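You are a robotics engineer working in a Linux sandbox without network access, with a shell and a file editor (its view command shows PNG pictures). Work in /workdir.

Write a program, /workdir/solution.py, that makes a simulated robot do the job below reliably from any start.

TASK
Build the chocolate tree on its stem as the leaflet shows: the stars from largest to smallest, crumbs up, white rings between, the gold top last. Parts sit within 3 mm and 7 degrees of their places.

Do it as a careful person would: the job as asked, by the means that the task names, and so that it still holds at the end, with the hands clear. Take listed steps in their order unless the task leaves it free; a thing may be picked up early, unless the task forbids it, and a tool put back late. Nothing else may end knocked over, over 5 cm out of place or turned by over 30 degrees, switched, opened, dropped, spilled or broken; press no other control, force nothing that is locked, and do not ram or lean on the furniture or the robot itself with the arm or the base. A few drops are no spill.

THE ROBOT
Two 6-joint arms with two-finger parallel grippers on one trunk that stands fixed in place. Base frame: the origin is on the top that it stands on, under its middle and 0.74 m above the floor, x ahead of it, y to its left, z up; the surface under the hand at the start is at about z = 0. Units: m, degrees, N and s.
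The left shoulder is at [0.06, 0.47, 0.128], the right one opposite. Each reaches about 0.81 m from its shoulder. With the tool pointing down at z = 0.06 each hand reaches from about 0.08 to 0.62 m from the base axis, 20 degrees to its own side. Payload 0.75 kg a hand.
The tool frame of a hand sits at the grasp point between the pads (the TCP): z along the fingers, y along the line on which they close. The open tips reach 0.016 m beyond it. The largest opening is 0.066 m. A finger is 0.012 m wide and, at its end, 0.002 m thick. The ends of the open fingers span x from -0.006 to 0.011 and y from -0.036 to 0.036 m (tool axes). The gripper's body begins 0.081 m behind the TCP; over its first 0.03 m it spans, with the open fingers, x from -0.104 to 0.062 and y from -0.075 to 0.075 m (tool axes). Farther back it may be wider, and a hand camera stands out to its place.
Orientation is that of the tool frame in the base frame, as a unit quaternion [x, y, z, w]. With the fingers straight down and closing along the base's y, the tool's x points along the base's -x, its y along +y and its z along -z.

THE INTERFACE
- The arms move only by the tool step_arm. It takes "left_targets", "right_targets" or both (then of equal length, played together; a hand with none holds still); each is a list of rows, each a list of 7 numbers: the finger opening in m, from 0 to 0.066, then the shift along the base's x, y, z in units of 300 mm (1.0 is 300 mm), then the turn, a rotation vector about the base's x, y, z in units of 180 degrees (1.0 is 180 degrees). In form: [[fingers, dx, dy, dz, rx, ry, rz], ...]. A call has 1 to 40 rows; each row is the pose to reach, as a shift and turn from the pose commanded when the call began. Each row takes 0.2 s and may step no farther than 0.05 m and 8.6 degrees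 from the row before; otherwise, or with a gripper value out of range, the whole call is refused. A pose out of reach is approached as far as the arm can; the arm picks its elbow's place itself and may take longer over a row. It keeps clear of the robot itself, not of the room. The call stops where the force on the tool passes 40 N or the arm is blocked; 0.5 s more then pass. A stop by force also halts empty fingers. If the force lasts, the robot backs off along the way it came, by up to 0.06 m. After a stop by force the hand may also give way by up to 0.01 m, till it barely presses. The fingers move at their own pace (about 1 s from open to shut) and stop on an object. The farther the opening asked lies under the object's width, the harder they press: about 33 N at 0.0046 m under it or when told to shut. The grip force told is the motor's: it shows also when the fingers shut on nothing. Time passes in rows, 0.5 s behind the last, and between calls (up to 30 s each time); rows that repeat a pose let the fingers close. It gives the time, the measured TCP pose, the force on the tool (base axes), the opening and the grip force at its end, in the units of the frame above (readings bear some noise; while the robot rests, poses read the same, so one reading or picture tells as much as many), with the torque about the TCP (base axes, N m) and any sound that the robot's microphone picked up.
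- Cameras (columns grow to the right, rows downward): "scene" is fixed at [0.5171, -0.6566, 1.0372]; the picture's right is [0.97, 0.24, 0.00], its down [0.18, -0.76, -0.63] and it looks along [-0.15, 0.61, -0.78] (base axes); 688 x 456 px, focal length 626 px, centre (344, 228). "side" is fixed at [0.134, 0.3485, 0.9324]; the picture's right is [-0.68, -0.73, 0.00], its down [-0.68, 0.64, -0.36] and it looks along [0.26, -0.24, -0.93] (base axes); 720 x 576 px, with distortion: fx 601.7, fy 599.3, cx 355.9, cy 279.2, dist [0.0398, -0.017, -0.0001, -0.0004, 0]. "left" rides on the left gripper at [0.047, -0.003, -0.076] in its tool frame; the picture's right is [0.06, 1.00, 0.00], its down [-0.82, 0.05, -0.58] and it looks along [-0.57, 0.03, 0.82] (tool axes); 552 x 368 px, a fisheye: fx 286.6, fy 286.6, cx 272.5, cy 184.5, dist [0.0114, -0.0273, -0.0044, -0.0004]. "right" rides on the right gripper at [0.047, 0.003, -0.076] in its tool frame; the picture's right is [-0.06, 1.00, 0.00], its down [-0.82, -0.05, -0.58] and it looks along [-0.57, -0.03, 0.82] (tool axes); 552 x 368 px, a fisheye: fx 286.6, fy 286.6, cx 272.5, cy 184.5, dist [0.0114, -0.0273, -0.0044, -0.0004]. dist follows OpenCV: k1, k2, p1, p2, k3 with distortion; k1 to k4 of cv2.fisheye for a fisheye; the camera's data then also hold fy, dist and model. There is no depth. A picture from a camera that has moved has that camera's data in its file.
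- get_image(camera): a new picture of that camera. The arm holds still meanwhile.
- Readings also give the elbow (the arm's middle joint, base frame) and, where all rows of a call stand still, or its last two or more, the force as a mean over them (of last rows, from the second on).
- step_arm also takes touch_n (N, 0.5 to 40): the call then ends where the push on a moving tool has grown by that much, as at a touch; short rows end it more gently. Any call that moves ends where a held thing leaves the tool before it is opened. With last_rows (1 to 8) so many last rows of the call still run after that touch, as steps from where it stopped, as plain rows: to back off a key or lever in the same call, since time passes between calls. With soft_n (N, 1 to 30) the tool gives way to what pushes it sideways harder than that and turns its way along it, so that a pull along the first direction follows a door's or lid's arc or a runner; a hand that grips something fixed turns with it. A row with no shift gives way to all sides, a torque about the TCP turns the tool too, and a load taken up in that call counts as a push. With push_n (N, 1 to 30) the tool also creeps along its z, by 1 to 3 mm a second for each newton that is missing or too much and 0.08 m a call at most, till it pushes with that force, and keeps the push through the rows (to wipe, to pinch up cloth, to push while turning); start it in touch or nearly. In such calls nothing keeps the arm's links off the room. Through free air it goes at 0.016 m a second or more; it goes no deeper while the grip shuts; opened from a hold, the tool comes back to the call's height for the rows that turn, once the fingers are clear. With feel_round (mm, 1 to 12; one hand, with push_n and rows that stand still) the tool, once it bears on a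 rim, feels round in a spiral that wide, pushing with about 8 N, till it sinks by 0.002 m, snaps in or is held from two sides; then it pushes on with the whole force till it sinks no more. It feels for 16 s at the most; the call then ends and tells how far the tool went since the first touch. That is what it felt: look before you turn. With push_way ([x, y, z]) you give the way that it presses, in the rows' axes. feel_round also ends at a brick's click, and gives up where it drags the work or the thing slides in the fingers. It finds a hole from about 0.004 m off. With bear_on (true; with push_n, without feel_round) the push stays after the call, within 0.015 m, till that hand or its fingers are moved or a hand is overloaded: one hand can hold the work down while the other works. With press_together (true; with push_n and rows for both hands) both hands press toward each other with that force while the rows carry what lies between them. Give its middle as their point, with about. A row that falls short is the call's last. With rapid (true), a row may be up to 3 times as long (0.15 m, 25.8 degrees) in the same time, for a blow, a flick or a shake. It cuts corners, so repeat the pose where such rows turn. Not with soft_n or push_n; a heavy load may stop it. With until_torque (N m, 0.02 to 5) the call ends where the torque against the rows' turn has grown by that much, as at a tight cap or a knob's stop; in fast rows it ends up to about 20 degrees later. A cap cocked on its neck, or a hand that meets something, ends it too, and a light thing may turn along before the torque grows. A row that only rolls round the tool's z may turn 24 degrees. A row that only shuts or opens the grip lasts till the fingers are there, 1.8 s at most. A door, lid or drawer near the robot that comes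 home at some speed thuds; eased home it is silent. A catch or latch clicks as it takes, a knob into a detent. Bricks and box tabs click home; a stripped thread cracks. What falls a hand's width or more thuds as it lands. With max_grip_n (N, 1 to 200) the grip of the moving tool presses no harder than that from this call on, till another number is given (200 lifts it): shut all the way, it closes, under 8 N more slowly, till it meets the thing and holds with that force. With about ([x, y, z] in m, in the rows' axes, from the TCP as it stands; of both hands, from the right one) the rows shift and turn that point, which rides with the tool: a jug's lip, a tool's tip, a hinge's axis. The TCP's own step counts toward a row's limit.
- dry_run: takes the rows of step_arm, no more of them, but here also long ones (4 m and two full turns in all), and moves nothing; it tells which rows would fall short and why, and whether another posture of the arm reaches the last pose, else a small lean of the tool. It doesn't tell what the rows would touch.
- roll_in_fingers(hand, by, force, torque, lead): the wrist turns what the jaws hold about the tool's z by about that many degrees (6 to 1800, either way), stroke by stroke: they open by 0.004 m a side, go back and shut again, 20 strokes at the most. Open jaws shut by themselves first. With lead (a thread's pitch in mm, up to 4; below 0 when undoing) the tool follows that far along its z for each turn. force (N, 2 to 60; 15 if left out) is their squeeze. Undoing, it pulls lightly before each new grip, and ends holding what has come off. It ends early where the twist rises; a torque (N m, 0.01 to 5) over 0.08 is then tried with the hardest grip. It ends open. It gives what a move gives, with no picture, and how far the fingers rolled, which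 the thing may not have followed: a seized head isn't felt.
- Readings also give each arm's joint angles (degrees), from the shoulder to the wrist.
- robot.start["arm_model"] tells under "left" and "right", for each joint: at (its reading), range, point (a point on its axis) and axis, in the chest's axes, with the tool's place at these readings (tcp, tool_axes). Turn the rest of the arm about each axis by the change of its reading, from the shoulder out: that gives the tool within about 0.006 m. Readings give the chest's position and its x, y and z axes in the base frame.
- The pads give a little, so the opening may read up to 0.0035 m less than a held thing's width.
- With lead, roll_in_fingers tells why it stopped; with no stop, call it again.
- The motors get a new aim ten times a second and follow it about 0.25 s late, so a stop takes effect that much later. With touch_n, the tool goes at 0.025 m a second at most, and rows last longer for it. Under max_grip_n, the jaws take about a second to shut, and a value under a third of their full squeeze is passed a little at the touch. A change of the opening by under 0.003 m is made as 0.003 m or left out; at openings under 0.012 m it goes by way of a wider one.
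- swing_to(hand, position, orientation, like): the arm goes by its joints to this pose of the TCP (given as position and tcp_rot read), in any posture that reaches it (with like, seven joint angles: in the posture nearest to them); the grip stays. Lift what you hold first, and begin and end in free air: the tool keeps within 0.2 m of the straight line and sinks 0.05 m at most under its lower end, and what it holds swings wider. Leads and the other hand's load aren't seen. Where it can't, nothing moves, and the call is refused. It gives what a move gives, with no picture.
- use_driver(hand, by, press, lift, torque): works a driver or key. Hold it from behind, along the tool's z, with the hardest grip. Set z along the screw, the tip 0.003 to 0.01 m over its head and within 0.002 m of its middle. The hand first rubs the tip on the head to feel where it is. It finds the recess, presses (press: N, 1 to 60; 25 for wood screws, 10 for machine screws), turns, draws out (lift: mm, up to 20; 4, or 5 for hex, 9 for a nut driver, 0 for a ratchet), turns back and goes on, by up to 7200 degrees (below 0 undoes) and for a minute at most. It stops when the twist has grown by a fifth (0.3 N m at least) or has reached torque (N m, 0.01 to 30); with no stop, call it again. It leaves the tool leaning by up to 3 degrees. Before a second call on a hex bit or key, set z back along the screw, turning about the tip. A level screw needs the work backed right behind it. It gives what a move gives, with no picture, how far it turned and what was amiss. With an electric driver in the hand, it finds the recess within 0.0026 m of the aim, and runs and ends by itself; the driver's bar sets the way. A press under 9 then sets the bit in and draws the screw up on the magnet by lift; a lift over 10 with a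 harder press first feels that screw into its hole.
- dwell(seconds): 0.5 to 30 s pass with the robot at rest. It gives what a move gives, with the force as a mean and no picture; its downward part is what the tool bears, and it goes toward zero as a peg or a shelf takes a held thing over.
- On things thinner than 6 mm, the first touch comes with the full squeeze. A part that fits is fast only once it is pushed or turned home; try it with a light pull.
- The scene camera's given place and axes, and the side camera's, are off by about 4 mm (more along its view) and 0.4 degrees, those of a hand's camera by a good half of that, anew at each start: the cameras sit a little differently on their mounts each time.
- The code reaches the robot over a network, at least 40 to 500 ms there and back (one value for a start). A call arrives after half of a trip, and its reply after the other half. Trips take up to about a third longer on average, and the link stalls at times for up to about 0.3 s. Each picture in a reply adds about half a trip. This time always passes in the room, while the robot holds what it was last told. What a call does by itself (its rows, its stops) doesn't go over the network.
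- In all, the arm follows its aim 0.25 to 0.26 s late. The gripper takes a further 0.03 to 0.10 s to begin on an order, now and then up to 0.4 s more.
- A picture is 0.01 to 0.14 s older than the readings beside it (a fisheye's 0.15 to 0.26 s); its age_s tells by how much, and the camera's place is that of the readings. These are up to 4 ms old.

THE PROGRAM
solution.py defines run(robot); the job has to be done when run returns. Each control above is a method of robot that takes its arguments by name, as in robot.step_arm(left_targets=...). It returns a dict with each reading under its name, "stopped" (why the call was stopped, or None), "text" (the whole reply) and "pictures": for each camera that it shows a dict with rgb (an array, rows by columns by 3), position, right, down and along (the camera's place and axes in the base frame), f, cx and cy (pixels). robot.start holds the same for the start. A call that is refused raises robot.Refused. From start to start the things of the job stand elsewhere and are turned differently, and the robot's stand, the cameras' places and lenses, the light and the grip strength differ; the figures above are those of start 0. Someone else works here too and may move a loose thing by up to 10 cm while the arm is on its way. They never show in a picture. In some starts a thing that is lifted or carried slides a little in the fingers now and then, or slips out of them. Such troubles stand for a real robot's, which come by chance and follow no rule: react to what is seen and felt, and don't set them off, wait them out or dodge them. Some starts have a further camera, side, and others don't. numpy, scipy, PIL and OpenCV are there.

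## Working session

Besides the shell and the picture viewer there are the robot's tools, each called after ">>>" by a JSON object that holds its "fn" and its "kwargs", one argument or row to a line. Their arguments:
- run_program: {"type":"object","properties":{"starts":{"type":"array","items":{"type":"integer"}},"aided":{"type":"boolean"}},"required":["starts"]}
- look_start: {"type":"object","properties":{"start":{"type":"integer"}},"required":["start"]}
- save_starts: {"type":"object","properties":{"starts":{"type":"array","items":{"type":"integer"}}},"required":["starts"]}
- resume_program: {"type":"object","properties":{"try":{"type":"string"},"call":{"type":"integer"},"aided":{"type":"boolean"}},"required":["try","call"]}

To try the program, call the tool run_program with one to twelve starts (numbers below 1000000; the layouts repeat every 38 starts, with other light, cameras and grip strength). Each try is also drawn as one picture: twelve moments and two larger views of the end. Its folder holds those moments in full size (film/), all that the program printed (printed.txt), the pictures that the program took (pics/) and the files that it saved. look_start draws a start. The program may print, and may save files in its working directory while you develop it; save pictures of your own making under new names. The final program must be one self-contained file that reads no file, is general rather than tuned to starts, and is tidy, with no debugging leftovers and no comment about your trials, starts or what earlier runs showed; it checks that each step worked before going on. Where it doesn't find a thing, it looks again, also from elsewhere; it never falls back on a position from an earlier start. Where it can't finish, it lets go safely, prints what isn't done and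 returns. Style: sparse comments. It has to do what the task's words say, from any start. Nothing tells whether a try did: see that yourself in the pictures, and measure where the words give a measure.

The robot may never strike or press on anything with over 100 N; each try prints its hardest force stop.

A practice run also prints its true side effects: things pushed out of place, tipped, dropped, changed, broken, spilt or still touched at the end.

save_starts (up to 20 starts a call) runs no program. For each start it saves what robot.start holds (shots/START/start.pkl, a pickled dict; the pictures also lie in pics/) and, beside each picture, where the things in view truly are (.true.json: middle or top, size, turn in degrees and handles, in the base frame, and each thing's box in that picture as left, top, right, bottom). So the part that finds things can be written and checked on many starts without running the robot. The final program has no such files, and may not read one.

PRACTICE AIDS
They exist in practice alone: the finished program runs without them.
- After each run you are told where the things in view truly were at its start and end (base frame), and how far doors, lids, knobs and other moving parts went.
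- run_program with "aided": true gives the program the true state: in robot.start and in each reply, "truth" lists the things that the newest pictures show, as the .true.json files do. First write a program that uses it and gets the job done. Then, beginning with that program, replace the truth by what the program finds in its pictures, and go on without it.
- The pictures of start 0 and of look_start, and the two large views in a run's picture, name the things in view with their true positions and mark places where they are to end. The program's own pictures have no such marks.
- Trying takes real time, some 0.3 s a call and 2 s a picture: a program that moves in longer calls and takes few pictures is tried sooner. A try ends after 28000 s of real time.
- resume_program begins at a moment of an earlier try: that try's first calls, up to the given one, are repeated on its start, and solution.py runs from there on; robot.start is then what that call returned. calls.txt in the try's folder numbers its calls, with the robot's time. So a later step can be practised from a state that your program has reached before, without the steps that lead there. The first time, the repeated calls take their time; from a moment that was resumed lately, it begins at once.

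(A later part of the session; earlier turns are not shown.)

```bash
cd /workdir && cat src/a_geometry.py src/b_vision.py
```

```text
"""Builds the chocolate tree: each part is found, gripped and threaded under the eye of a hand camera."""
from dataclasses import dataclass
from itertools import product

import cv2
import numpy as np
from scipy.ndimage import gaussian_filter1d
from scipy.optimize import least_squares
from scipy.spatial import ConvexHull
from scipy.spatial.transform import Rotation

MM = 0.001
DEG = np.pi / 180
inv = np.linalg.inv
norm = np.linalg.norm


# ---------------------------------------------------------------- geometry

def pose(position=(0, 0, 0), rotation=np.eye(3)):
    T = np.eye(4)
    T[:3, :3], T[:3, 3] = rotation, position
    return T


def shift(x=0.0, y=0.0, z=0.0):
    return pose((x, y, z))


def twist(x):
    return pose(x[:3], cv2.Rodrigues(np.array(x[3:], float))[0])


def turn(x=0.0, y=0.0, z=0.0):
    return twist((0, 0, 0, x, y, z))


def flat(x, y, yaw, z=0.0):
    return shift(x, y, z) @ turn(z=yaw)


def rotvec(T):
    return Rotation.from_matrix(T[:3, :3]).as_rotvec()


def gap(a, b):
    """The shift and the turn, in base axes, that take pose a to pose b."""
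    return np.r_[b[:3, 3] - a[:3, 3], rotvec(b @ inv(a))]


def apply(T, points):
    return points @ T[:3, :3].T + T[:3, 3]


def wrap(angle, period=2 * np.pi):
    return (angle + period / 2) % period - period / 2


def yaw_of(T):
    return np.arctan2(-T[0, 1], T[1, 1])


def lean_of(T):
    return np.arccos(np.clip(T[2, 2], -1, 1))


def apart(a, b):
    return norm(a[:2, 3] - b[:2, 3])


def spread(x, y, z, rx, ry, rz):
    """Standard deviations of a pose, given in millimetres and degrees."""
    return np.array([x * MM, y * MM, z * MM, rx * DEG, ry * DEG, rz * DEG])


# ---------------------------------------------------------------- the things, as convex pieces

TABLE, CHOCOLATE, RED, WHITE, GOLD, BLACK = range(6)
FINGERTIP = np.array([.0037, 0, .017])
OPEN = .066
STEM_TIP = .146
DOME_TOP = .030


def lathe(profile, sides=36):
    a = np.linspace(0, 2 * np.pi, sides, endpoint=False)
    return np.vstack([np.c_[r * np.cos(a), r * np.sin(a), np.full(sides, z)] for r, z in profile])


def prism(outline, low, high):
    return np.array([(x, y, z) for z in (low, high) for x, y in outline])


def moved(T, pieces):
    return [(colour, apply(T, corners)) for colour, corners in pieces]


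def corners_of(pieces):
    return np.vstack([corners for _, corners in pieces])


class Obstacles:
    def __init__(self, pieces):
        planes = [np.unique(ConvexHull(corners).equations.round(5), axis=0) for _, corners in pieces]
        self.planes, self.firsts = np.vstack(planes), np.cumsum([0, *map(len, planes[:-1])])

    def room(self, points):
        """How far the points stay clear of the pieces, at least."""
        return np.maximum.reduceat(self.planes[:, :3] @ points.T + self.planes[:, 3:], self.firsts).min()


@dataclass(eq=False)
class Grip:
    pinch: tuple    # where the fingertips go, in the part's frame
    width: float    # of the part there
    opening: float
    tilts: tuple    # of the hand, best first
    cost: float = 0.0
    force: float = 200.0
    last_tilt: float = 0.0  # from which a fallen part, let go, settles right way up


@dataclass(eq=False)
class Kind:
    name: str
    pieces: list
    radius: float
    height: float
    period: float = 0.0     # it looks the same after this turn; 0 if round
    grips: tuple = ()
    fallen: bool = False


def star(name, radius, *grips):
    shoulder = radius - .009
    bar = prism([(radius, 0), (shoulder, .008), (-shoulder, .008),
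                 (-radius, 0), (-shoulder, -.008), (shoulder, -.008)], 0, .010)
    pieces = [(CHOCOLATE, apply(turn(z=k * 60 * DEG), bar)) for k in range(3)]
    return Kind(name + ' star', pieces, radius, .0108, 60 * DEG, grips)


def by_arm(distance, *tilts):
    return Grip((-distance, 0, .002), .016, .028, tilts)


def by_notches(width, cost=0.0):
    """A gentle grip, as a hard one wedges the fingers in."""
    return Grip((0, 0, .002), width, min(OPEN, width + .019), (-8, 0, 8, 16), cost, force=8.0)


def fallen(kind, lying, period, *grips):
    pieces = moved(lying, kind.pieces)
    corners = corners_of(pieces)
    return Kind(kind.name, pieces, norm(corners[:, :2], axis=1).max(), corners[:, 2].max(), period, grips, True)


def flipped(kind, x, width, opening, last_tilt):
    return fallen(kind, np.eye(4), kind.period, Grip((x, 0, .004), width, opening, (-32, -22), last_tilt=last_tilt))


def gold_top():
    point = np.array([(x, y, z) for y in (-.0044, .0044)
                      for x, z in ((0, 0), (.006, .0083), (0, .0206), (-.006, .0083))])
    pieces = [(GOLD, lathe([(.011, 0), (.011, .015), (.0045, .022)]))]
    pieces += [(GOLD, apply(shift(z=.030) @ turn(y=k * 72 * DEG), point)) for k in range(5)]
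    return Kind('gold top', pieces, .020, .051, 180 * DEG, (Grip((0, 0, .025), .009, .030, (-8, 0, 8, 16)),))


def stem(low, high=STEM_TIP):
    heights = [z for z in (low, .140, high) if low <= z <= high]
    profile = [(np.interp(z, (.140, STEM_TIP), (.005, .002)), z) for z in heights]
    return [(CHOCOLATE, lathe(profile, 20))] if high > low + .002 else []


def fingers(opening, length=1.0):
    """The fingers in the tool frame, from their tips back; the root covers all that lies behind it."""
    tip = np.array([(8.5, 0, 17), (8.5, 3, 17), (-1.1, 0, 17), (-1.1, 3, 17)])
    root = np.array([(24.5, 7.4, -60), (24.5, 33.8, -60), (-28.6, 7.4, -60), (-28.6, 90, -60)])
    wedge = np.vstack([tip, tip + (root - tip) * length]) * MM + (0, opening / 2, 0)
    return [(BLACK, wedge), (BLACK, wedge * (1, -1, 1))]


STAND = Kind('stem', [(RED, prism([(.065, .065), (-.065, .065), (-.065, -.065), (.065, -.065)], .001, .010)),
                      (CHOCOLATE, lathe([(.034, .010), (.034, .0155), (.025, .0290)]))], .092, .010, 90 * DEG)

# The leaflet is known by its two red prints; its frame is at the middle of its foot.
LEAFLET_SLOPE = 63 * DEG
LEAFLET = Kind('leaflet', moved(turn(y=-LEAFLET_SLOPE), [
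    (RED, prism([(.0185, -.155), (.0875, -.155), (.0875, -.0865), (.0185, -.0865)], 0, .0001)),
    (RED, prism([(.035, .076), (.0185, .036), (.041, .0075), (.054, .045)], 0, .0001))]), .21, .265)
LEAFLET_BULK = [(WHITE, np.array([(x, y, z) for y in (-.213, .213)
                                  for x, z in ((-.004, 0), (.133, .268), (.2, .268), (.2, 0))]))]
TRUNK_AND_SHOULDERS = [(BLACK, lathe([(radius, 0), (radius, top)], 16) + (x, y, 0)) for x, y, radius, top in (
    (0, 0, .058, .08), (-.02, 0, .035, 1), (.06, .47, .11, .02), (.06, .47, .085, .2),
    (.06, -.47, .11, .02), (.06, -.47, .085, .2))]

LARGEST = star('largest', .058, by_arm(.042, 13, 20), by_notches(.056, 2))
LARGE = star('large', .050, by_arm(.037, 11, 20), by_notches(.056, 2))
MEDIUM = star('medium', .042, by_arm(.032, 4, 12, 20), by_notches(.056, 2))
SMALL = star('small', .034, by_notches(.052))
SMALLEST = star('smallest', .027, by_notches(.043))
STARS = (LARGEST, LARGE, MEDIUM, SMALL, SMALLEST)
RING = Kind('white ring', [(WHITE, lathe([(.014, 0), (.014, .012)]))], .014, .012,
            grips=(Grip((0, 0, .0035), .028, .042, (-6, 0, 8, 16, 26)),))
TOP = gold_top()

BY_THE_FOOT = Grip((-.012, 0, .009), .023, .044, (-32, -24, 0), last_tilt=56)

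# The wrong ways in which each part can come to lie.
FALLEN = {
    LARGEST: [flipped(LARGEST, .040, .016, .028, 90)],
    LARGE: [flipped(LARGE, .034, .016, .028, 90)],
    MEDIUM: [flipped(MEDIUM, .029, .016, .026, 88)],
    SMALL: [flipped(SMALL, .013, .058, OPEN, 80)],
    SMALLEST: [flipped(SMALLEST, .010, .046, .062, 80)],
    RING: [fallen(RING, shift(-.006, 0, .014) @ turn(y=90 * DEG), 180 * DEG,
                  Grip((0, 0, .011), .028, .042, (-22, -10, 2), last_tilt=46))],
    TOP: [fallen(TOP, shift(-.020, 0, .0135) @ turn(y=100 * DEG) @ turn(z=90 * DEG), 360 * DEG, BY_THE_FOOT),
          fallen(TOP, shift(-.020, 0, .011) @ turn(y=76 * DEG), 360 * DEG, BY_THE_FOOT)]}

# The leaflet's order, each part with its turn against the plate's left-right axis.
ORDER = [(LARGEST, 0), (RING, 0), (LARGE, 30), (RING, 0), (MEDIUM, 0),
         (RING, 0), (SMALL, 30), (RING, 0), (SMALLEST, 0), (TOP, 0)]


# ---------------------------------------------------------------- pictures

SHADES = np.array([(1, 1, 1), (.10, .06, .06), (.50, .05, .06), (1.0, .95, .65), (.55, .30, .03), (.04, .04, .04)])


def yellowness(rgb):
    return rgb @ (1, .6, -1.6) / (rgb[..., 0] + .03)


def contrast(inner, outer, fine):
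    """Weights on linear RGB and on yellowness that rise by about one from the outer colour to the inner."""
    pair = {inner, outer}
    step = np.r_[SHADES[inner] - SHADES[outer], yellowness(SHADES[inner]) - yellowness(SHADES[outer])]
    weights = step * (1, 1, 1, 0)
    if pair == {WHITE, TABLE} and fine:
        weights = np.array([1, .6, -1.6, 0])
    elif pair in ({WHITE, TABLE}, {GOLD, TABLE}):
        weights = np.array([0, 0, 0, 1])
    elif pair == {RED, TABLE}:
        weights = np.array([.4, -1, -.3, 0])
    elif pair == {CHOCOLATE, RED}:
        weights = np.array([1, -.5, -.5, 0])
    return weights / (weights @ step)


CONTRAST = {fine: np.array([[contrast(a, b, fine) if a != b else np.zeros(4) for b in range(6)] for a in range(6)])
            for fine in (False, True)}


@dataclass
class Fit:
    pose: np.ndarray
    score: float    # share of the expected outline that was found
    points: int


class View:
    """A fisheye picture, balanced to the table's white, and the pose it was taken from."""

    def __init__(self, picture, tool, mount, opening):
        self.focal = np.array([picture['f'], picture.get('fy', picture['f'])])
        self.centre = np.array([picture['cx'], picture['cy']])
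        self.dist = picture['dist']
        rgb = np.asarray(picture['rgb'], np.float32)
        blue = rgb[..., 2]
        low, high = np.percentile(blue, (75, 95))
        self.rgb = rgb / rgb[(blue >= low) & (blue <= high)].mean(0)
        self.linear = self.rgb ** 2.2
        rows, cols = np.indices(blue.shape)
        self.rim = np.hypot(cols - self.centre[0], rows - self.centre[1]) > 275
        self.rim[:2] = self.rim[-2:] = self.rim[:, :2] = self.rim[:, -2:] = True
        self.mount, self.opening = mount, opening
        self.stand_at(tool)

    def stand_at(self, tool):
        self.tool = tool
        self.eye = (tool @ self.mount)[:3, 3]
        self.to_camera = inv(tool @ self.mount)
        self.blocked = self.rim.astype(np.uint8)
        for _, corners in moved(tool, fingers(self.opening)):
            self.paint(self.blocked, self.outline(corners)[1], 1)

    def project(self, points):
        p = apply(self.to_camera, points)
        r = np.hypot(p[..., 0], p[..., 1]) + 1e-12
        angle = np.arctan2(r, p[..., 2])
        bent = angle * np.polyval([*self.dist[3::-1], 1], angle ** 2)
        return p[..., :2] * (bent / r)[..., None] * self.focal + self.centre

    def outline(self, corners, step=2.5):
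        """Points along a convex piece's outline: in space, in the picture, and their outward normals."""
        rays = corners - self.eye
        ahead = (rays / norm(rays, axis=1)[:, None]).mean(0)
        across = np.cross(self.to_camera[1, :3], ahead)
        plane = np.c_[rays @ across, rays @ np.cross(ahead, across)] / np.maximum(rays @ ahead, 1e-4)[:, None]
        order = cv2.convexHull(plane.astype(np.float32), returnPoints=False)[:, 0]
        hull = corners[np.r_[order, order[0]]]
        length = np.r_[0, np.cumsum(norm(np.diff(self.project(hull), axis=0), axis=1))]
        count = max(12, int(length[-1] / step))
        t = np.interp((np.arange(count) + .5) * length[-1] / count, length, np.arange(len(hull)))
        i = t.astype(int)
        side = hull[i + 1] - hull[i]
        points = hull[i] + side * (t - i)[:, None]
        pixels = self.project(points)
        along = self.project(points + side * 1e-3) - pixels
        return points, pixels, np.c_[along[:, 1], -along[:, 0]] / (norm(along, axis=1)[:, None] + 1e-12)

    @staticmethod
    def paint(image, pixels, value):
        cv2.fillPoly(image, [np.round(pixels * 16).astype(np.int32)], int(value), shift=4)

    @staticmethod
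    def at(image, pixels):
        i = np.clip(np.round(pixels).astype(int), 0, (image.shape[1] - 1, image.shape[0] - 1))
        return image[i[..., 1], i[..., 0]]

    def expected_edges(self, pieces, others, fine=True):
        """The parts of the pieces' outline that show against another colour."""
        scene = pieces + others
        outlines = [self.outline(corners) for _, corners in scene]
        order = np.argsort([corners[:, 2].mean() for _, corners in scene])
        layers = np.zeros(self.rim.shape, np.uint8)
        for layer, k in enumerate(order, 1):
            self.paint(layers, outlines[k][1], layer)
        layers[self.blocked > 0] = len(scene) + 1
        colours = np.array([TABLE, *(scene[k][0] for k in order), BLACK])
        found = []
        for layer, k in enumerate(order, 1):
            if k < len(pieces):
                points, pixels, normals = outlines[k]
                inner, near, far = (self.at(layers, pixels + d * normals) for d in (-2, 1.5, 4))
                keep = ((near < layer) & (far < layer) & (colours[near] == colours[far])
                        & (colours[near] != scene[k][0]) & (colours[inner] == scene[k][0]))
                weights = CONTRAST[fine][scene[k][0], colours[near[keep]]]
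                found.append((points[keep], pixels[keep], normals[keep], weights))
        return [np.concatenate(column) for column in zip(*found)]

    def find_edges(self, pixels, normals, weights, reach):
        """How far out along each normal the edge lies, and how strong it is."""
        t = np.arange(-reach - 2.5, reach + 2.6, .5)
        line = pixels[:, None] + normals[:, None] * t[:, None]
        sideways = (normals[:, ::-1] * (-1, 1))[:, None]
        colours = sum(cv2.remap(self.linear, np.float32(line + k * sideways), None, cv2.INTER_LINEAR,
                                borderMode=cv2.BORDER_REPLICATE) for k in (-1, 0, 1)) / 3

        def fall(values):
            """Sharp steps count; a shadow's soft edge does not."""
            sharp, soft = (gaussian_filter1d(values, blur, axis=1, order=1, mode='nearest') for blur in (1.6, 6))
            return 3 * (soft - sharp)

        brightness = np.maximum(gaussian_filter1d(colours[..., 0], 8, axis=1), .15)
        slope = fall(np.einsum('ijk,ik->ij', colours, weights[:, :3])) / brightness
        slope += fall(yellowness(colours) * weights[:, 3:])
        slope[self.at(self.blocked, line) > 0] = 0
        slope, t = slope[:, 4:-4], t[4:-4]
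        peak = 1 + np.argmax((slope * np.exp(-.3 * (t / reach) ** 2))[:, 1:-1], axis=1)
        before, top, after = (slope[np.arange(len(peak)), peak + k] for k in (-1, 0, 1))
        return t[peak] + np.clip(.25 * (before - after) / np.minimum(before - 2 * top + after, -1e-9), -.5, .5), top

    def fit(self, pieces, guess, sigma, reach=8.0, others=()):
        """Moves the pieces from the guessed pose, as far as sigma allows, till their outline lies on the picture's."""
        x = np.zeros(6)
        reaches = [*np.geomspace(reach, 2.5, 2 + int(np.log(reach / 2.5) / .35)), 2.5]
        for reach in reaches:
            T = guess @ twist(x)
            points, pixels, normals, weights = self.expected_edges(moved(T, pieces), list(others), reach < 3)
            if len(points) < 8:
                return Fit(guess, 0.0, 0)
            offsets, strength = self.find_edges(pixels, normals, weights, reach)
            edges, points = pixels + normals * offsets[:, None], apply(inv(T), points)

            def misses(x):
                return ((self.project(apply(guess @ twist(x), points)) - edges) * normals).sum(1)

            slopes = np.column_stack([(misses(x + 1e-6 * e) - misses(x)) / 1e-6 for e in np.eye(6)])
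            for _ in range(3):
                miss = misses(x)
                trust = np.clip(strength / .15, 0, 1) / (1 + (miss / max(.7, reach / 4)) ** 2)
                x = x - np.linalg.solve(slopes.T @ (slopes * trust[:, None]) + np.diag(sigma ** -2.0),
                                        slopes.T @ (trust * miss) + x / sigma ** 2)
        return Fit(guess @ twist(x), float(np.mean((abs(misses(x)) < 1) & (strength > .06))), len(points))
```

```bash
cd /workdir && cat src/c_find.py src/z_debug.py
```

```text
    def true_mount(self):
        """The camera's pose in the tool frame, told by where the fingertips show."""
        self.blocked = self.rim.astype(np.uint8)
        tool, whole = self.tool, moved(self.tool, fingers(self.opening))
        for reach in (14, 5):
            tool = self.fit(fingers(self.opening, .45), tool, spread(3, 3, 3, .2, .2, .2), reach, whole).pose
            whole = moved(tool, fingers(self.opening))
        self.stand_at(self.tool)
        return inv(tool) @ self.tool @ self.mount


# ---------------------------------------------------------------- finding things

@dataclass(eq=False)
class Thing:
    kind: Kind
    pose: np.ndarray
    score: float = 1.0

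    def pieces(self):
        return moved(self.pose, self.kind.pieces)


class Overhead:
    """A view redrawn as a map of the table."""
    CELL = .002

    def __init__(self, view, middle, half):
        self.view = view
        ticks = np.arange(-half, half, self.CELL)
        x, y = np.meshgrid(middle[0] + ticks, middle[1] + ticks)
        self.points = np.dstack([x, y, np.full_like(x, .008)])
        pixels = np.float32(view.project(self.points))
        rays = self.points - view.eye
        self.valid = (view.at(view.blocked, pixels) == 0) & (norm(rays[..., :2], axis=2) < -1.5 * rays[..., 2])
        self.valid = np.float32(cv2.erode(np.uint8(self.valid), np.ones((3, 3))))
        r, g, b = cv2.split(cv2.remap(cv2.GaussianBlur(view.rgb, (0, 0), .6), pixels, None, cv2.INTER_LINEAR) + .02)
        self.light = np.log(r)
        self.red = (r > 1.9 * g) & (r > .3) & (self.valid > 0)
        self.gold = (g > 1.7 * b) & (r > .3) & (r > g) & (r < 1.8 * g) & (self.valid > 0)
        self.cream = np.clip(np.log((r + g) / 2 / b), -.1, .3) * (r < 1.3 * g)

    def disc(self, radius, size):
        n = int(size / self.CELL)
        return np.float32(np.hypot(*np.mgrid[-n:n + 1, -n:n + 1]) * self.CELL <= radius)

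    def likeness(self, image, shapes, window):
        """For each shape, its correlation with the image at each place, and the contrast it finds there."""
        def total(values, mask):
            return cv2.filter2D(values * self.valid, -1, mask, borderType=cv2.BORDER_CONSTANT)

        count = np.maximum(total(np.float32(1), window), 1)
        mean = total(image, window) / count
        scatter = np.sqrt(np.maximum(total(image ** 2, window) / count - mean ** 2, 1e-5))
        seen = count > .7 * window.sum()
        for shape in shapes:
            share = np.clip(total(np.float32(1), shape) / count, .05, .95)
            step = seen * (total(image, shape) / count - mean * share) / (share * (1 - share))
            yield step * np.sqrt(share * (1 - share)) / scatter, step

    def peaks(self, score, least):
        rows, cols = np.nonzero((score == cv2.dilate(score, np.ones((13, 13)))) & (score > least))
        return sorted(zip(rows, cols), key=lambda cell: -score[cell])[:8]

    def blobs(self, mask, bridge, least, most):
        mask = cv2.morphologyEx(np.uint8(mask), cv2.MORPH_OPEN, np.ones((2, 2)))
        count, labels = cv2.connectedComponents(cv2.dilate(mask, np.uint8(self.disc(bridge / 2, bridge / 2))))
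        found = (self.points[labels * mask == k][:, :2] for k in range(1, count))
        return [points for points in found if least < len(points) * self.CELL ** 2 < most]

    def star_guesses(self, kind):
        window = self.disc(kind.radius + .005, kind.radius + .005)
        yaws, shapes = np.arange(0, 60, 7.5) * DEG, []
        for yaw in yaws:
            shapes.append(np.zeros_like(window))
            for _, corners in moved(turn(z=yaw), kind.pieces):
                View.paint(shapes[-1], corners[:6, :2] * .95 / self.CELL + len(window) // 2, 1)
        scores = np.array([np.where(step > .25, like, 0) for like, step in self.likeness(-self.light, shapes, window)])
        return [[flat(*self.points[cell][:2], yaws[scores[:, cell[0], cell[1]].argmax()])]
                for cell in self.peaks(scores.max(0), .62)]

    def ring_guesses(self):
        hole, body, window = (self.disc(radius, .021) for radius in (.005, .014, .021))
        (like, step), = self.likeness(self.cream, [body - hole], window - hole)
        (_, depth), = self.likeness(-self.light, [hole], self.disc(.011, .021))
        score = np.where((step > .04) & (cv2.dilate(depth, np.ones((3, 3))) > .1), like, 0)
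        return [[flat(*self.points[cell][:2], 0)] for cell in self.peaks(score, .5)]

    def fallen_ring_guesses(self):
        (like, step), = self.likeness(self.cream, [self.disc(.011, .026)], self.disc(.026, .026))
        return [[flat(*self.raised(self.points[cell][None, :2], .014), yaw * DEG) for yaw in range(0, 180, 30)]
                for cell in self.peaks(np.where(step > .04, like, 0), .5)]

    def raised(self, blob, height):
        """Where a blob's middle is if it lies at this height."""
        eye = self.view.eye
        return eye[:2] + (blob.mean(0) - eye[:2]) * (eye[2] - height) / (eye[2] - .008)

    def top_guesses(self, kind):
        return [[flat(*self.raised(blob, kind.height / 2), yaw) for yaw in np.arange(0, kind.period - DEG, 30 * DEG)]
                for blob in self.blobs(self.gold, .008, .0003, .004)]

    def leaflet_guesses(self):
        square = LEAFLET.pieces[0][1].mean(0)
        return [[flat(*self.raised(blob, square[2]), yaw * DEG) @ shift(*-square[:2]) for yaw in (-15, 0, 15)]
                for blob in self.blobs(self.red, .012, .0006, .008)]

    def stand_guesses(self):
        boxes = [cv2.minAreaRect(np.float32(blob)) for blob in self.blobs(self.red, .024, .002, .025)]
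        return [[flat(*middle, angle * DEG)] for middle, sides, angle in boxes if .09 < min(sides) and max(sides) < .18]

    def guesses(self, kind):
        """For each place where the kind seems to be, some poses to begin a fit with."""
        if kind in STARS:
            return self.star_guesses(kind)
        if kind.name == TOP.name:
            return self.top_guesses(kind)
        if kind.name == RING.name:
            return self.fallen_ring_guesses() if kind.fallen else self.ring_guesses()
        return self.stand_guesses() if kind is STAND else self.leaflet_guesses()


def shows_crumbs(view, kind, T):
    """Whether a star has green specks on its arms; a view too poor to tell counts as yes."""
    along, across = np.meshgrid(np.arange(.012, kind.radius - .005, .0007), np.arange(-.005, .005, .0007))
    arm = np.c_[along.ravel(), across.ravel(), np.full(along.size, kind.height)]
    pixels = view.project(np.vstack([apply(T @ turn(z=k * 60 * DEG), arm) for k in range(6)]))
    clear = view.at(view.blocked, pixels) == 0
    if clear.mean() < .6 or norm(T[:3, 3] - view.eye) > .24:
        return True
    green = view.at(cv2.GaussianBlur(view.rgb, (0, 0), .9), pixels[clear]) @ (-.5, 1, -.5)
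    return np.percentile(green, 98) - np.median(green) > .04


def shows_hole(view, T):
    hole, face = (view.at(view.rgb[..., 0], view.project(apply(T, lathe([(radius, RING.height)], 12))))
                  for radius in (.003, .0095))
    return np.median(hole) < .75 * np.median(face)


def fit_part(view, kind, guesses, others):
    """The part, as it lies, that best fits one of the guessed poses; or None."""
    place, yaw = guesses[0][:3, 3], 12 if kind.period else .01
    reach = 3 + view.focal[0] * .005 / norm(place - view.eye)
    others = [piece for piece in others if norm(piece[1].mean(0) - place) < .11 + kind.radius]
    fits = [view.fit(kind.pieces, guess, spread(6, 6, 3, .4, .4, yaw), reach, others) for guess in guesses]
    fit = max(fits, key=lambda other: other.score)
    if kind in STARS and .3 < fit.score < .8:
        aslant = view.fit(kind.pieces, fit.pose, spread(6, 6, 8, 12, 12, yaw), reach, others)
        if aslant.score > fit.score + .2 and lean_of(aslant.pose) < 35 * DEG:
            fit = aslant
    if fit.score <= .6 or fit.points < 15 or not -.015 < fit.pose[2, 3] < .03:
        return None
    if kind is RING and not shows_hole(view, fit.pose):
        return None
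    if kind in STARS and not shows_crumbs(view, kind, fit.pose):
        return Thing(FALLEN[kind][0], fit.pose, fit.score)
    return Thing(kind, fit.pose, fit.score - .04 * kind.fallen)


def find_parts(view, kinds, middle, half, others, expected=None):
    """The loose parts of these kinds, fallen or not, that the view shows in a square about the middle."""
    overhead = Overhead(view, middle, half)
    found = []
    for kind in kinds + [lying for kind in kinds if kind not in STARS for lying in FALLEN[kind]]:
        places = overhead.guesses(kind)
        if expected and (expected.kind is kind or kind in STARS and expected.kind.name == kind.name):
            places.append([expected.pose])
        found += filter(None, (fit_part(view, kind, guesses, others) for guesses in places))
    found.sort(key=lambda thing: (thing.kind in FALLEN[RING], -thing.score))
    return [thing for k, thing in enumerate(found) if all(apart(thing.pose, other.pose) > .02 for other in found[:k])]


def find_leaflet(views):
    fits = []
    for view in views:
        for guesses in Overhead(view, view.eye, .45).guesses(LEAFLET):
            fits += [view.fit(LEAFLET.pieces, guess, spread(20, 20, 2, .4, .4, 12), 14) for guess in guesses]
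    fits = [fit for fit in fits if fit.score > .65 and fit.points > 40]
    return max(fits, key=lambda fit: fit.points * (fit.score - .5)).pose if fits else None


class Tree:
    """The stem on its plate with the parts that are on it. Its x axis runs from right to left."""

    def __init__(self):
        self.pose = None
        self.stack = []     # things, posed in the tree's frame

    def height(self):
        return DOME_TOP + sum(thing.kind.height for thing in self.stack)

    def seat(self):
        return flat(0, 0, ORDER[len(self.stack)][1] * DEG, self.height())

    def askew(self, limit):
        """The parts that are turned out of their places by more than the limit, each with its error."""
        errors = [(part, wrap(yaw_of(part.pose) - angle * DEG, kind.period))
                  for part, (kind, angle) in zip(self.stack, ORDER) if kind.period]
        return [(part, error) for part, error in errors if abs(error) > limit]

    def pieces(self, around=None, stack=None):
        """Its shape; a part around the stem, posed in the tree's frame, hides a stretch of that."""
        stack = self.stack if stack is None else stack
        pieces = STAND.pieces + [piece for part in stack for piece in part.pieces()]
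        top = max((part.pose[2, 3] + part.kind.height for part in stack), default=DOME_TOP)
        if around is None:
            return pieces + stem(top)
        low = around.pose[2, 3]
        return pieces + stem(top, min(low, STEM_TIP)) + stem(low + around.kind.height)

    def find(self, view, others=()):
        """Its pose wherever the view shows it, or None."""
        former = 90 * DEG if self.pose is None else yaw_of(self.pose)
        fits = []
        for guess, in Overhead(view, view.eye, .45).guesses(STAND):
            fit = Fit(flat(*guess[:2, 3], former + wrap(yaw_of(guess) - former, STAND.period)), 0, 0)
            for reach in (20, 8):
                fit = view.fit(self.pieces(), fit.pose, spread(20, 20, 20, 4, 4, 8), reach, others)
            if fit.score > .7 and fit.points > 100 and lean_of(fit.pose) < 10 * DEG and abs(fit.pose[2, 3]) < .05:
                fits.append(fit)
        return max(fits, key=lambda fit: fit.score).pose if fits else None


# ================= development only
import pickle, time, traceback
np.set_printoptions(suppress=True, linewidth=220, precision=1)
KK = np.array([1e3] * 3 + [1 / DEG] * 3)
LOG = open('log.txt', 'w'); STATE = {'n': 0, 't': 0, 'fits': [], 'views': [], 'depth': 0, 'truth': {}}


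def log(*a):
    print('%5.0f' % STATE['t'], *a, file=LOG, flush=True)


def p6(T):
    return np.r_[T[:3, 3], rotvec(T @ turn(z=-yaw_of(T)))[:2], yaw_of(T)] * KK


def hook(cls, name, before=None, after=None):
    f = getattr(cls, name)

    def g(self, *a, **k):
        if before: before(self, *a, **k)
        r = f(self, *a, **k)
        if after: after(self, r, *a, **k)
        return r
    setattr(cls, name, g)


class Spy:
    def __init__(s, robot):
        s.robot, s.start, s.Refused = robot, robot.start, robot.Refused; s.calls = 0

    def __getattr__(s, name):
        def call(**k):
            r = getattr(s.robot, name)(**k); s.calls += 1
            STATE['t'] = r.get('time_s', STATE['t']); STATE['last'] = r; STATE['calls'] = s.calls
            if r.get('stopped'): log('STOPPED call', s.calls, r['stopped'])
            if name == 'step_arm':
                h = 'left' if 'left_targets' in k else 'right'; STATE['force'] = np.array(r[h + '_force'])
                for line in r['text'].split('\n'):
                    if 'sound' in line.lower() or 'heard' in line.lower(): log('SOUND', line[:200])
            if name == 'get_image':
                STATE['n'] += 1; STATE['pic'] = {a: b for a, b in r['pictures'][k['camera']].items() if a != 'rgb'}
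            for t in r.get('truth', []):
                if 'centre' not in t: continue
                known = STATE['truth'].setdefault(t['name'], []); c = np.r_[np.array(t['centre']) * 1e3, t.get('tilt', 0) / 2]
                b = STATE.get('b'); mine = b and any(a.held and norm(apply(a.tool @ a.held.pose, np.array([0, 0, a.held.kind.height / 2])) * 1e3 - c[:3]) < 25 for a in b.arms)
                if not mine and all(norm(c - o) > 2.5 for o in known):
                    if len(known) >= (4 if 'ring' in t['name'] else 1) or 'stem' in t['name']: log('TRUTH', t['name'], c[:3], t['yaw'], t.get('tilt'))
                    known.append(c)
            return r
        return call


def after_look(arm, view):
    view.n = STATE['n']; b = STATE['b']
    STATE['views'].append(dict(n=view.n, arm=arm.name, pic=STATE['pic'], tool=view.tool, mount=view.mount, opening=view.opening, joints=arm.joints,
                               tree=b.tree.pose, stack=[(t.kind.name, t.pose) for t in b.tree.stack], call=STATE['calls'], truth=STATE['last'].get('truth'),
                               held=arm.held and (arm.held.kind.name, arm.held.pose)))


def after_fit(view, fit, pieces, guess, sigma, reach=8., others=()):
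    import sys
    who = sys._getframe(2).f_code.co_name
    if who in ('find', 'true_mount', 'fit_part', '<listcomp>', 'find_leaflet', '<genexpr>') or not hasattr(view, 'n'): return
    STATE['fits'].append((view.n, who, moved(fit.pose, pieces), list(others), fit.score))
    log('   #%d %s c%d n%d s%.2f' % (view.n, who, pieces[0][0], fit.points, fit.score), gap(guess, fit.pose) * KK)


hook(Arm, 'look', after=after_look)
hook(View, 'fit', after=after_fit)
hook(Arm, 'settle', after=lambda s, r, T, *a: log('   settle', gap(T, s.tool) * KK) if a else None)
hook(Arm, 'set_jaws', before=lambda s, w, *a: STATE.update(T0=s.tool), after=lambda s, r, w, *a, **k: log('   grip', w, s.opening, STATE['last'][s.name + '_grip_force'], gap(STATE['T0'], s.tool) * KK))
hook(Builder, 'get_bearings', after=lambda s, r: log('bearings', [a.offsets / DEG for a in s.arms], 'tree', p6(s.tree.pose), 'leaflet', s.leaflet and s.leaflet[0][1][[0, 4], :2].ravel() * 1e3))
hook(Builder, 'map_parts', after=lambda s, r, *a, **k: log('map', [(t.kind.name + '*' * bool(t.kind.fallen), np.round(p6(t.pose)[[0, 1, 2, 5]]).tolist()) for t in s.loose]))
hook(Builder, 'plan', after=lambda s, p, k: log('PLAN call', STATE['calls'], k.name, p.arm.name, p.grip.width, 'tilt %.0f cost %.1f' % (np.degrees(np.arctan2(p.grasp[0, 2], -p.grasp[2, 2])), p.cost), p6(p.thing.pose)[:2], p.release is not None and p6(p.release), 'FALLEN' * bool(p.thing.kind.fallen)))
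hook(Builder, 'pick', after=lambda s, r, p: log(' held off nominal', p6(p.grasp @ p.arm.held.pose)) if r else log('REPLAN', p.thing.kind.fallen, p6(p.thing.pose)))
hook(Arm, 'sink', before=lambda s, *a: STATE.update(c0=STATE['calls']), after=lambda s, r, p, g, w: log('   sink', r, STATE['calls'] - STATE['c0'], (apply(s.tool, p) - g) * 1e3, 'F', STATE['force']))
hook(Builder, 'straighten', before=lambda s, part, e: log('STRAIGHTEN', part.kind.name, e / DEG))
hook(Builder, 'see_stack', after=lambda s, r, arm, parts: log(' STACK', r, [(p.kind.name, round(yaw_of(p.pose) / DEG, 1)) for p in parts[-2:]]))
hook(Builder, 'see_tree', after=lambda s, r, *a, **k: log('  part in tree', p6(r), 'F', STATE['force']))
hook(Builder, 'inspect', after=lambda s, r, arm: log(' INSPECT', r, len(s.tree.stack), s.tree.stack and p6(s.tree.stack[-1].pose), 'tree', p6(s.tree.pose)))
hook(Trouble, '__init__', before=lambda s, *a: (log('TROUBLE call', STATE.get('calls'), *a), STATE.setdefault('troubles', []).append(a[0][:70])))
_calibrate = calibrate


def calibrate(seen):
    T, ok = _calibrate(seen)
    g = np.array([gap(arm.chain(v.joints + arm.offsets)[0], T @ inv(P) @ v.tool) * KK for arm, v, P in seen])
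    log('calib', [a.name[0] for a, _, _ in seen].count('l'), len(seen), 'rms', np.sqrt((g ** 2).mean(0)), 'max', abs(g).max(0), ok)
    return T, ok


_run = run
hook(Builder, '__init__', after=lambda s, r, robot: STATE.update(b=s))


def run(robot):
    t0 = time.time()
    try:
        _run(Spy(robot))
    except Exception:
        log(traceback.format_exc()); print(traceback.format_exc()[-600:])
    log('real', time.time() - t0, 'cpu', time.process_time(), 'pics', STATE['n'], 'calls', STATE.get('calls'))
    b = STATE.get('b'); print('stack', len(b.tree.stack), 't', STATE['t'], 'troubles', STATE.get('troubles'))
    pickle.dump((STATE['views'], STATE['fits']), open('log.pkl', 'wb'))


# ---- harness: lay parts in their fallen poses, then let the program right them
TEST = None


def truth_of(name):
    return [(np.round(np.array(t['centre']) * 1e3), t['yaw'], t.get('tilt')) for t in STATE['last'].get('truth', []) if t['name'].split()[0] == name.split()[0]]


def harness(b):
    b.get_bearings()
    order = list(ORDER)
    for kind in TEST:
        try:
            ORDER.sort(key=lambda item: item[0] is not kind)
            log('TEST', kind.name); b.tree.height = lambda: .09 if kind in (SMALL, SMALLEST, TOP) else .03
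            thing = min((t for t in b.loose if t.kind is kind), key=lambda t: t.pose[0, 3])
            if kind in STARS:
                spoil = FALLEN[kind][0]
            else:
                g = kind.grips[0]
                spoil = fallen(kind, np.eye(4), kind.period, Grip((0, 0, .005) if kind is RING else g.pinch, g.width, g.opening, (-30,) if kind is RING else (-10,), last_tilt=57 if kind is RING else 50))
            thing.kind = spoil
            plan = b.plan(kind) if kind is not RING else cheapest(b.relay_plans(thing, kind))
            arm = plan.arm; b.use(arm); arm.jaws = OPEN
            b.travel(arm, shift(z=.07) @ thing.pose @ turn(z=plan.pick_turn) @ plan.grasp)
            b.look_closely(arm, thing); thing.kind = spoil
            b.take_hold(plan, thing.pose @ turn(z=plan.pick_turn), [])
            b.loose.remove(thing); arm.move(shift(z=.04) @ arm.tool, pace=.012)
            b.put_down(arm, plan.release)
            b.survey()
            for attempt in range(5):
                things = [t for t in b.loose if t.kind.name == kind.name]
                thing = min(things, key=lambda t: apart(t.pose, plan.release))
                if thing.kind.fallen:
                    plan = cheapest(b.relay_plans(thing, kind)); log('TEST plan', plan.cost, plan.arm.name, p6(plan.release @ plan.grasp))
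                    if b.pick(plan):
                        b.put_down(plan.arm, plan.release)
                else:
                    arm = plan.arm; b.use(arm); arm.jaws = OPEN
                    b.travel(arm, arm.within_reach(arm.watching(thing.pose[:3, 3], arm.bearing(thing.pose), 0, .09)))
                    b.look_closely(arm, thing); log('TEST seen', thing.kind.fallen, p6(thing.pose), truth_of(kind.name))
                    if not thing.kind.fallen:
                        break
        except Trouble:
            b.recover()
        except Exception:
            log(traceback.format_exc()); b.recover()
        ORDER[:] = order


_build = Builder.build
Builder.build = lambda b: harness(b) if TEST else _build(b)
_put = Builder.put_down
hook(Arm, 'let_go', before=lambda s, *a: TEST and s.held and (s.look(), log('TEST release', p6(s.tool @ s.held.pose), 'mid', apply(s.tool @ s.held.pose, corners_of(s.held.kind.pieces).mean(0)) * 1e3, truth_of(s.held.kind.name))))


SKEW = 0
_thread = Builder.thread
Builder.thread = lambda b, arm, t: _thread(b, arm, t + SKEW * DEG * (-1) ** (len(b.tree.stack) // 2))

DROP = ()
MODES = {}
_travel = Builder.travel
_dropped = []


def travel(b, arm, T):
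    import sys
    n = len(b.tree.stack)
    if arm.held and n in DROP and n not in _dropped and sys._getframe(1).f_code.co_name == 'thread':
        _dropped.append(n); rng = np.random.default_rng(int(abs(arm.tool[0, 3]) * 1e6)); u = rng.uniform(-.4, 1)
        start = arm.lifted(arm.tool, CRUISE); way = arm.way(start, arm.lifted(T, CRUISE), .02)
        arm.move(*([shift(z=.1 * -u / .4) @ arm.tool] if u < 0 else [start, way[int(u * (len(way) - 1))]]))
        log('TEST drop', arm.held.kind.name, round(u, 2), p6(arm.tool @ arm.held.pose))
        arm.play_rows([[OPEN, 0, 0, 0, 0, 0, 0]] * 2)
    _travel(b, arm, T)


Builder.travel = travel
_run2 = run


def run(robot):
    from_start = round(robot.start['left_position'][0], 4)
    for x, code in MODES.items():
        if abs(x - from_start) < 2e-4: exec(code, globals()); log('MODE', code)
    _run2(robot)
```

```bash
cd /workdir && ls runs | tail -12; grep -nE "PLAN|TROUBLE|STOPPED|TRUTH|STRAIGHTEN|STACK|sink|SOUND" runs/015_start36/log.txt | cut -c1-200 | sed -n 1,140p
```

```text
014_start34
014_start35
015_start12
015_start13
015_start14
015_start19
015_start20
015_start28
015_start29
015_start31
015_start33
015_start36
1:    6 TRUTH chocolate tree stem [286.  38.  73.] -107.0 0
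6:  157 PLAN call 63 largest star left 0.016 tilt 13 cost 0.1 [120.  95.] False 
14:  216    sink True 2 [1.  0.1 0.7] F [ 1.3 -0.5  4.9]
16:  219 TRUTH largest chocolate star [118.  99.  35.] -75.0 1
19:  224 TRUTH largest chocolate star [280.  37. 204.] -46.0 1
20:  226 TRUTH largest chocolate star [283.  45. 181.] -46.0 0
32:  249    sink True 1 [-0.3 -0.9  2.6] F [ 0.2 -0.7  3.8]
36:  252    sink True 2 [-0.9 -0.   3.8] F [ 0.4 -1.3  4. ]
40:  257    sink True 3 [-0.7  0.1 -0.5] F [ 1.1 -2.7  3.1]
44:  262    sink True 3 [-0.3  0.2 -0.7] F [ 1.3 -3.5  2.5]
49:  266 TRUTH largest chocolate star [285.  38.  36.] -49.0 0
52:  272  STACK True [('largest star', np.float64(-2.8))]
54:  272 PLAN call 113 white ring left 0.028 tilt -6 cost 0.0 [331.1 263.1] False 
58:  290    sink True 2 [ 0.2 -1.5 -0.4] F [ 0.7 -0.3  4.4]
60:  293 TRUTH white chocolate ring [323. 265.  35.] 72.0 1
63:  298 TRUTH white chocolate ring [271.  79. 205.] 45.0 1
64:  300 TRUTH white chocolate ring [269.  81. 179.] 45.0 0
68:  302 TRUTH white chocolate ring [287.  36. 168.] 45.0 1
73:  310    sink True 1 [-0.   0.2 -0.5] F [ 3.  -5.3  3.9]
77:  315    sink True 3 [-0.3 -0.  -0.9] F [ 3.2 -5.9  4.4]
81:  318    sink True 2 [ 0.  -0.4  3.8] F [ 0.2 -0.9  4.9]
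85:  322    sink True 3 [-0.2  0.5 -0.6] F [-2.   5.6  2.5]
90:  326 TRUTH white chocolate ring [286.  38.  47.] 41.0 0
94:  332  STACK True [('largest star', np.float64(-2.9)), ('white ring', np.float64(-0.0))]
96:  332 PLAN call 150 large star left 0.016 tilt 11 cost 0.1 [ 224.2 -120.4] False 
100:  354    sink True 2 [-0.9  0.1  0.7] F [ 0.  -1.6  3.7]
104:  361 TRUTH large chocolate star [285.  41. 207.] -77.0 1
108:  366 TRUTH large chocolate star [285.  39. 165.] -77.0 1
113:  377    sink True 1 [-0.7 -0.5  1.5] F [ 0.  -1.4  3.1]
117:  381    sink True 3 [-0.8 -0.5  0.8] F [ 0.3 -0.9  4.3]
121:  385    sink True 2 [-0.2 -0.3  2.9] F [-0.9 -1.2  3.9]
125:  390    sink True 4 [-0.  -0.4  0.4] F [ 1.1 -2.5  4.9]
130:  395 TRUTH large chocolate star [286.  38.  59.] -77.0 0
134:  400  STACK True [('white ring', np.float64(-0.0)), ('large star', np.float64(29.7))]
136:  400 PLAN call 190 white ring left 0.028 tilt -6 cost 0.0 [408.8 140.7] False 
142:  428    sink True 2 [-0.5 -1.1  1. ] F [ 1.  -1.1  4.2]
144:  431 TRUTH white chocolate ring [405. 146.  31.] -76.0 2
147:  435 TRUTH white chocolate ring [273.  76. 198.] -84.0 1
151:  440 TRUTH white chocolate ring [286.  36. 165.] -83.0 1
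160:  455    sink True 1 [-0.4  0.3 -0.5] F [ 0.  -1.4  2. ]
164:  458    sink True 2 [-0.6  0.4  1.3] F [ 4.2 -6.6  2.9]
168:  461    sink True 2 [-0.3 -0.   3.6] F [ 0.8 -1.6  4.1]
172:  467    sink True 4 [ 0.  -0.2 -0.2] F [ 0.7 -1.3  9.4]
177:  471 TRUTH white chocolate ring [286.  38.  70.] -83.0 0
181:  477  STACK True [('large star', np.float64(29.5)), ('white ring', np.float64(0.0))]
183:  477 PLAN call 234 medium star left 0.016 tilt 4 cost 0.9 [161.5 299.8] False 
187:  494    sink True 3 [ 0.4  1.9 -0.9] F [ 1.9 -3.8  1.6]
189:  497 TRUTH medium chocolate star [157. 300.  43.] -79.0 0
192:  502 TRUTH medium chocolate star [275.  46. 194.] -106.0 1
200:  514    sink True 1 [ 0.1 -0.5  2.9] F [0.4 0.2 4.4]
204:  519    sink True 3 [-1.  -0.5 -0. ] F [-0.7 -2.3  4.9]
208:  524    sink True 4 [-0.2  0.  -0. ] F [-1.8  2.4  5.1]
213:  528 TRUTH medium chocolate star [286.  38.  82.] -106.0 0
217:  535  STACK True [('white ring', np.float64(0.0)), ('medium star', np.float64(0.9))]
219:  535 PLAN call 270 white ring right 0.028 tilt 8 cost 2.9 [ 399.3 -158.8] False 
225:  567    sink True 2 [-0.9  0.8  1. ] F [2.  1.6 3.7]
229:  574 TRUTH white chocolate ring [278.  -5. 208.] -83.0 1
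230:  578 TRUTH white chocolate ring [275. -10. 181.] -83.0 0
234:  580 TRUTH white chocolate ring [288.  40. 165.] -82.0 2
239:  585    sink True 1 [-0.2 -0.5 -4.2] F [ 5.1 12.4  7.4]
243:  590    sink True 3 [-0.8 -0.4  1.1] F [-0.4 -2.7  9.3]
247:  593 TRUTH chocolate tree stem [287.  41.  73.] -107.0 0
248:  593 TRUTH largest chocolate star [287.  41.  36.] -49.0 0
249:  593 TRUTH large chocolate star [287.  41.  59.] -77.0 0
250:  593 TRUTH medium chocolate star [287.  41.  82.] -106.0 0
251:  593 TRUTH white chocolate ring [287.  41.  47.] 41.0 0
252:  595 TRUTH white chocolate ring [287.  41.  70.] -84.0 1
253:  595    sink True 4 [ 0.4  1.1 -0.4] F [ 3.2  3.5 13.7]
258:  599 TRUTH white chocolate ring [287.  41.  93.] -89.0 0
262:  605  STACK True [('medium star', np.float64(0.5)), ('white ring', np.float64(-0.0))]
264:  605 PLAN call 309 small star right 0.052 tilt 8 cost 2.8 [ 114.8 -239. ] False 
270:  625    sink True 2 [-0.   0.2  0.4] F [-1.  -0.3  5.9]
272:  629 TRUTH small chocolate star [ 114. -244.   38.] 96.0 1
275:  634 TRUTH small chocolate star [251.  15. 198.] 44.0 4
279:  640 TRUTH small chocolate star [286.  43. 166.] 44.0 1
284:  654 TRUTH small chocolate star [238. -67. 356.] 42.0 27
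285:  661 TRUTH small chocolate star [ 211. -131.  481.] 38.0 41
286:  668 TRUTH small chocolate star [270.   9. 209.] 44.0 6
287:  671 TRUTH small chocolate star [282.  40. 153.] 44.0 1
288:  678 TRUTH small chocolate star [240. -68. 362.] 42.0 27
289:  684 TRUTH small chocolate star [ 214. -135.  485.] 37.0 42
290:  691 TRUTH small chocolate star [275.   6. 216.] 44.0 8
291:  695 TRUTH small chocolate star [287.  37. 159.] 43.0 1
292:  701 TRUTH small chocolate star [240. -71. 365.] 41.0 29
293:  708 TRUTH small chocolate star [ 212. -135.  482.] 36.0 44
294:  714 TRUTH small chocolate star [273.   9. 210.] 44.0 7
295:  718 TRUTH small chocolate star [285.  38. 152.] 43.0 2
308:  768 TRUTH small chocolate star [274.   8. 150.] 44.0 3
309:  779 STOPPED call 359 stopped in row 9 (right hand): the held thing left the tool; the commanded pose is now the measured one
310:  779 TRUTH small chocolate star [  46. -155.    6.] -58.0 0
311:  779 TROUBLE call 359 the right arm stopped: stopped in row 9 (right hand): the held thing left the tool; the commanded pose is now the measured one
316:  837 PLAN call 389 small star right 0.052 tilt -8 cost 3.0 [  45.4 -154. ] False 
320:  859    sink True 3 [-0.7 -1.4  0. ] F [-0.5  0.8  3.7]
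322:  862 TRUTH small chocolate star [  46. -160.   36.] -58.0 2
325:  869 TRUTH small chocolate star [218.  14. 207.] -173.0 2
326:  872 TRUTH small chocolate star [258.  51. 199.] 164.0 2
327:  879 TRUTH small chocolate star [272.  69. 160.] 163.0 0
331:  882 TRUTH small chocolate star [286.  43. 163.] 163.0 1
340:  902    sink True 1 [ 0.2  1.1 -1.5] F [ 8.2 16.  10.8]
344:  904    sink True 1 [-0.2 -0.7 -3.6] F [10.4 21.5  3.3]
348:  915    sink True 9 [ 0.   0.1 -0.2] F [ 7.  14.2  8. ]
353:  919 TRUTH small chocolate star [287.  41. 104.] 164.0 0
357:  932  STACK True [('white ring', np.float64(-0.0)), ('small star', np.float64(30.2))]
359:  932 PLAN call 435 white ring right 0.028 tilt 8 cost 2.5 [ 352.5 -101.8] False 
363:  951    sink True 2 [-0.4  0.6  0.3] F [0.6 1.  4.4]
367:  959 TRUTH white chocolate ring [279.   1. 204.] -179.0 1
379:  977    sink True 1 [-0.3 -0.7 -6.6] F [ 4.8 11.   6.6]
383:  987    sink True 7 [ 0.3 -0.1  1. ] F [ 5.7 10.3 10.4]
388:  990 TRUTH white chocolate ring [287.  42. 116.] 178.0 0
392:  996  STACK True [('small star', np.float64(29.6)), ('white ring', np.float64(-0.0))]
394:  996 PLAN call 472 smallest star left 0.043 tilt -8 cost 0.0 [261.5 278. ] False 
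398: 1018    sink True 2 [-1.2 -0.5 -0.4] F [ 1.8 -1.   6.4]
400: 1022 TRUTH smallest chocolate star [253. 278.  37.] -43.0 1
403: 1027 TRUTH smallest chocolate star [260.  75. 203.] -46.0 2
407: 1032 TRUTH smallest chocolate star [285.  38. 166.] -47.0 3
416: 1044    sink True 1 [-0.1 -0.5 -0.5] F [ 2.1 -5.3  3.2]
420: 1047    sink True 2 [ 0.  -0.5 -0.3] F [  6.7 -11.9   6.2]
425: 1050 TRUTH smallest chocolate star [287.  42. 127.] -46.0 0
429: 1057  STACK True [('white ring', np.float64(-0.0)), ('smallest star', np.float64(-0.5))]
431: 1057 PLAN call 505 gold top right 0.009 tilt -8 cost 3.1 [ 374.5 -227.3] [130.   0.   0.   0.   0.  90.] 
437: 1095    sink True 3 [-1.1  0.9  0.6] F [-1.   0.1  3.6]
439: 1098 TRUTH gold tree top [ 370. -225.   54.] -51.0 2
442: 1105 TRUTH gold tree top [181. -47. 232.] 64.0 3
443: 1109 TRUTH gold tree top [137.   2.  76.] 91.0 3
444: 1112 TRUTH gold tree top [132.  -1.  48.] 90.0 1
446: 1115    sink True 2 [-0.7  1.   1.4] F [0.4 1.7 3.1]
448: 1118 TRUTH gold tree top [131.   1.  26.] 91.0 0
449: 1118 PLAN call 533 gold top left 0.009 tilt -8 cost 0.3 [129.3   1. ] False 
453: 1150    sink True 3 [ 0.1 -1.3 -0.1] F [ 0.8 -3.5  3.7]
457: 1157 TRUTH gold tree top [304.  79. 215.] 73.0 2
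461: 1162 TRUTH gold tree top [286.  40. 182.] 73.0 1
470: 1179    sink True 1 [-0.7  0.2 -5.3] F [  6.  -10.2   4.8]
474: 1180    sink True 1 [-0.9 -0.5  0.3] F [ 3.1 -5.7  1.6]
479: 1183 TRUTH gold tree top [287.  42. 158.] 74.0 0
483: 1190  STACK True [('smallest star', np.float64(-0.5)), ('gold top', np.float64(0.7))]
```

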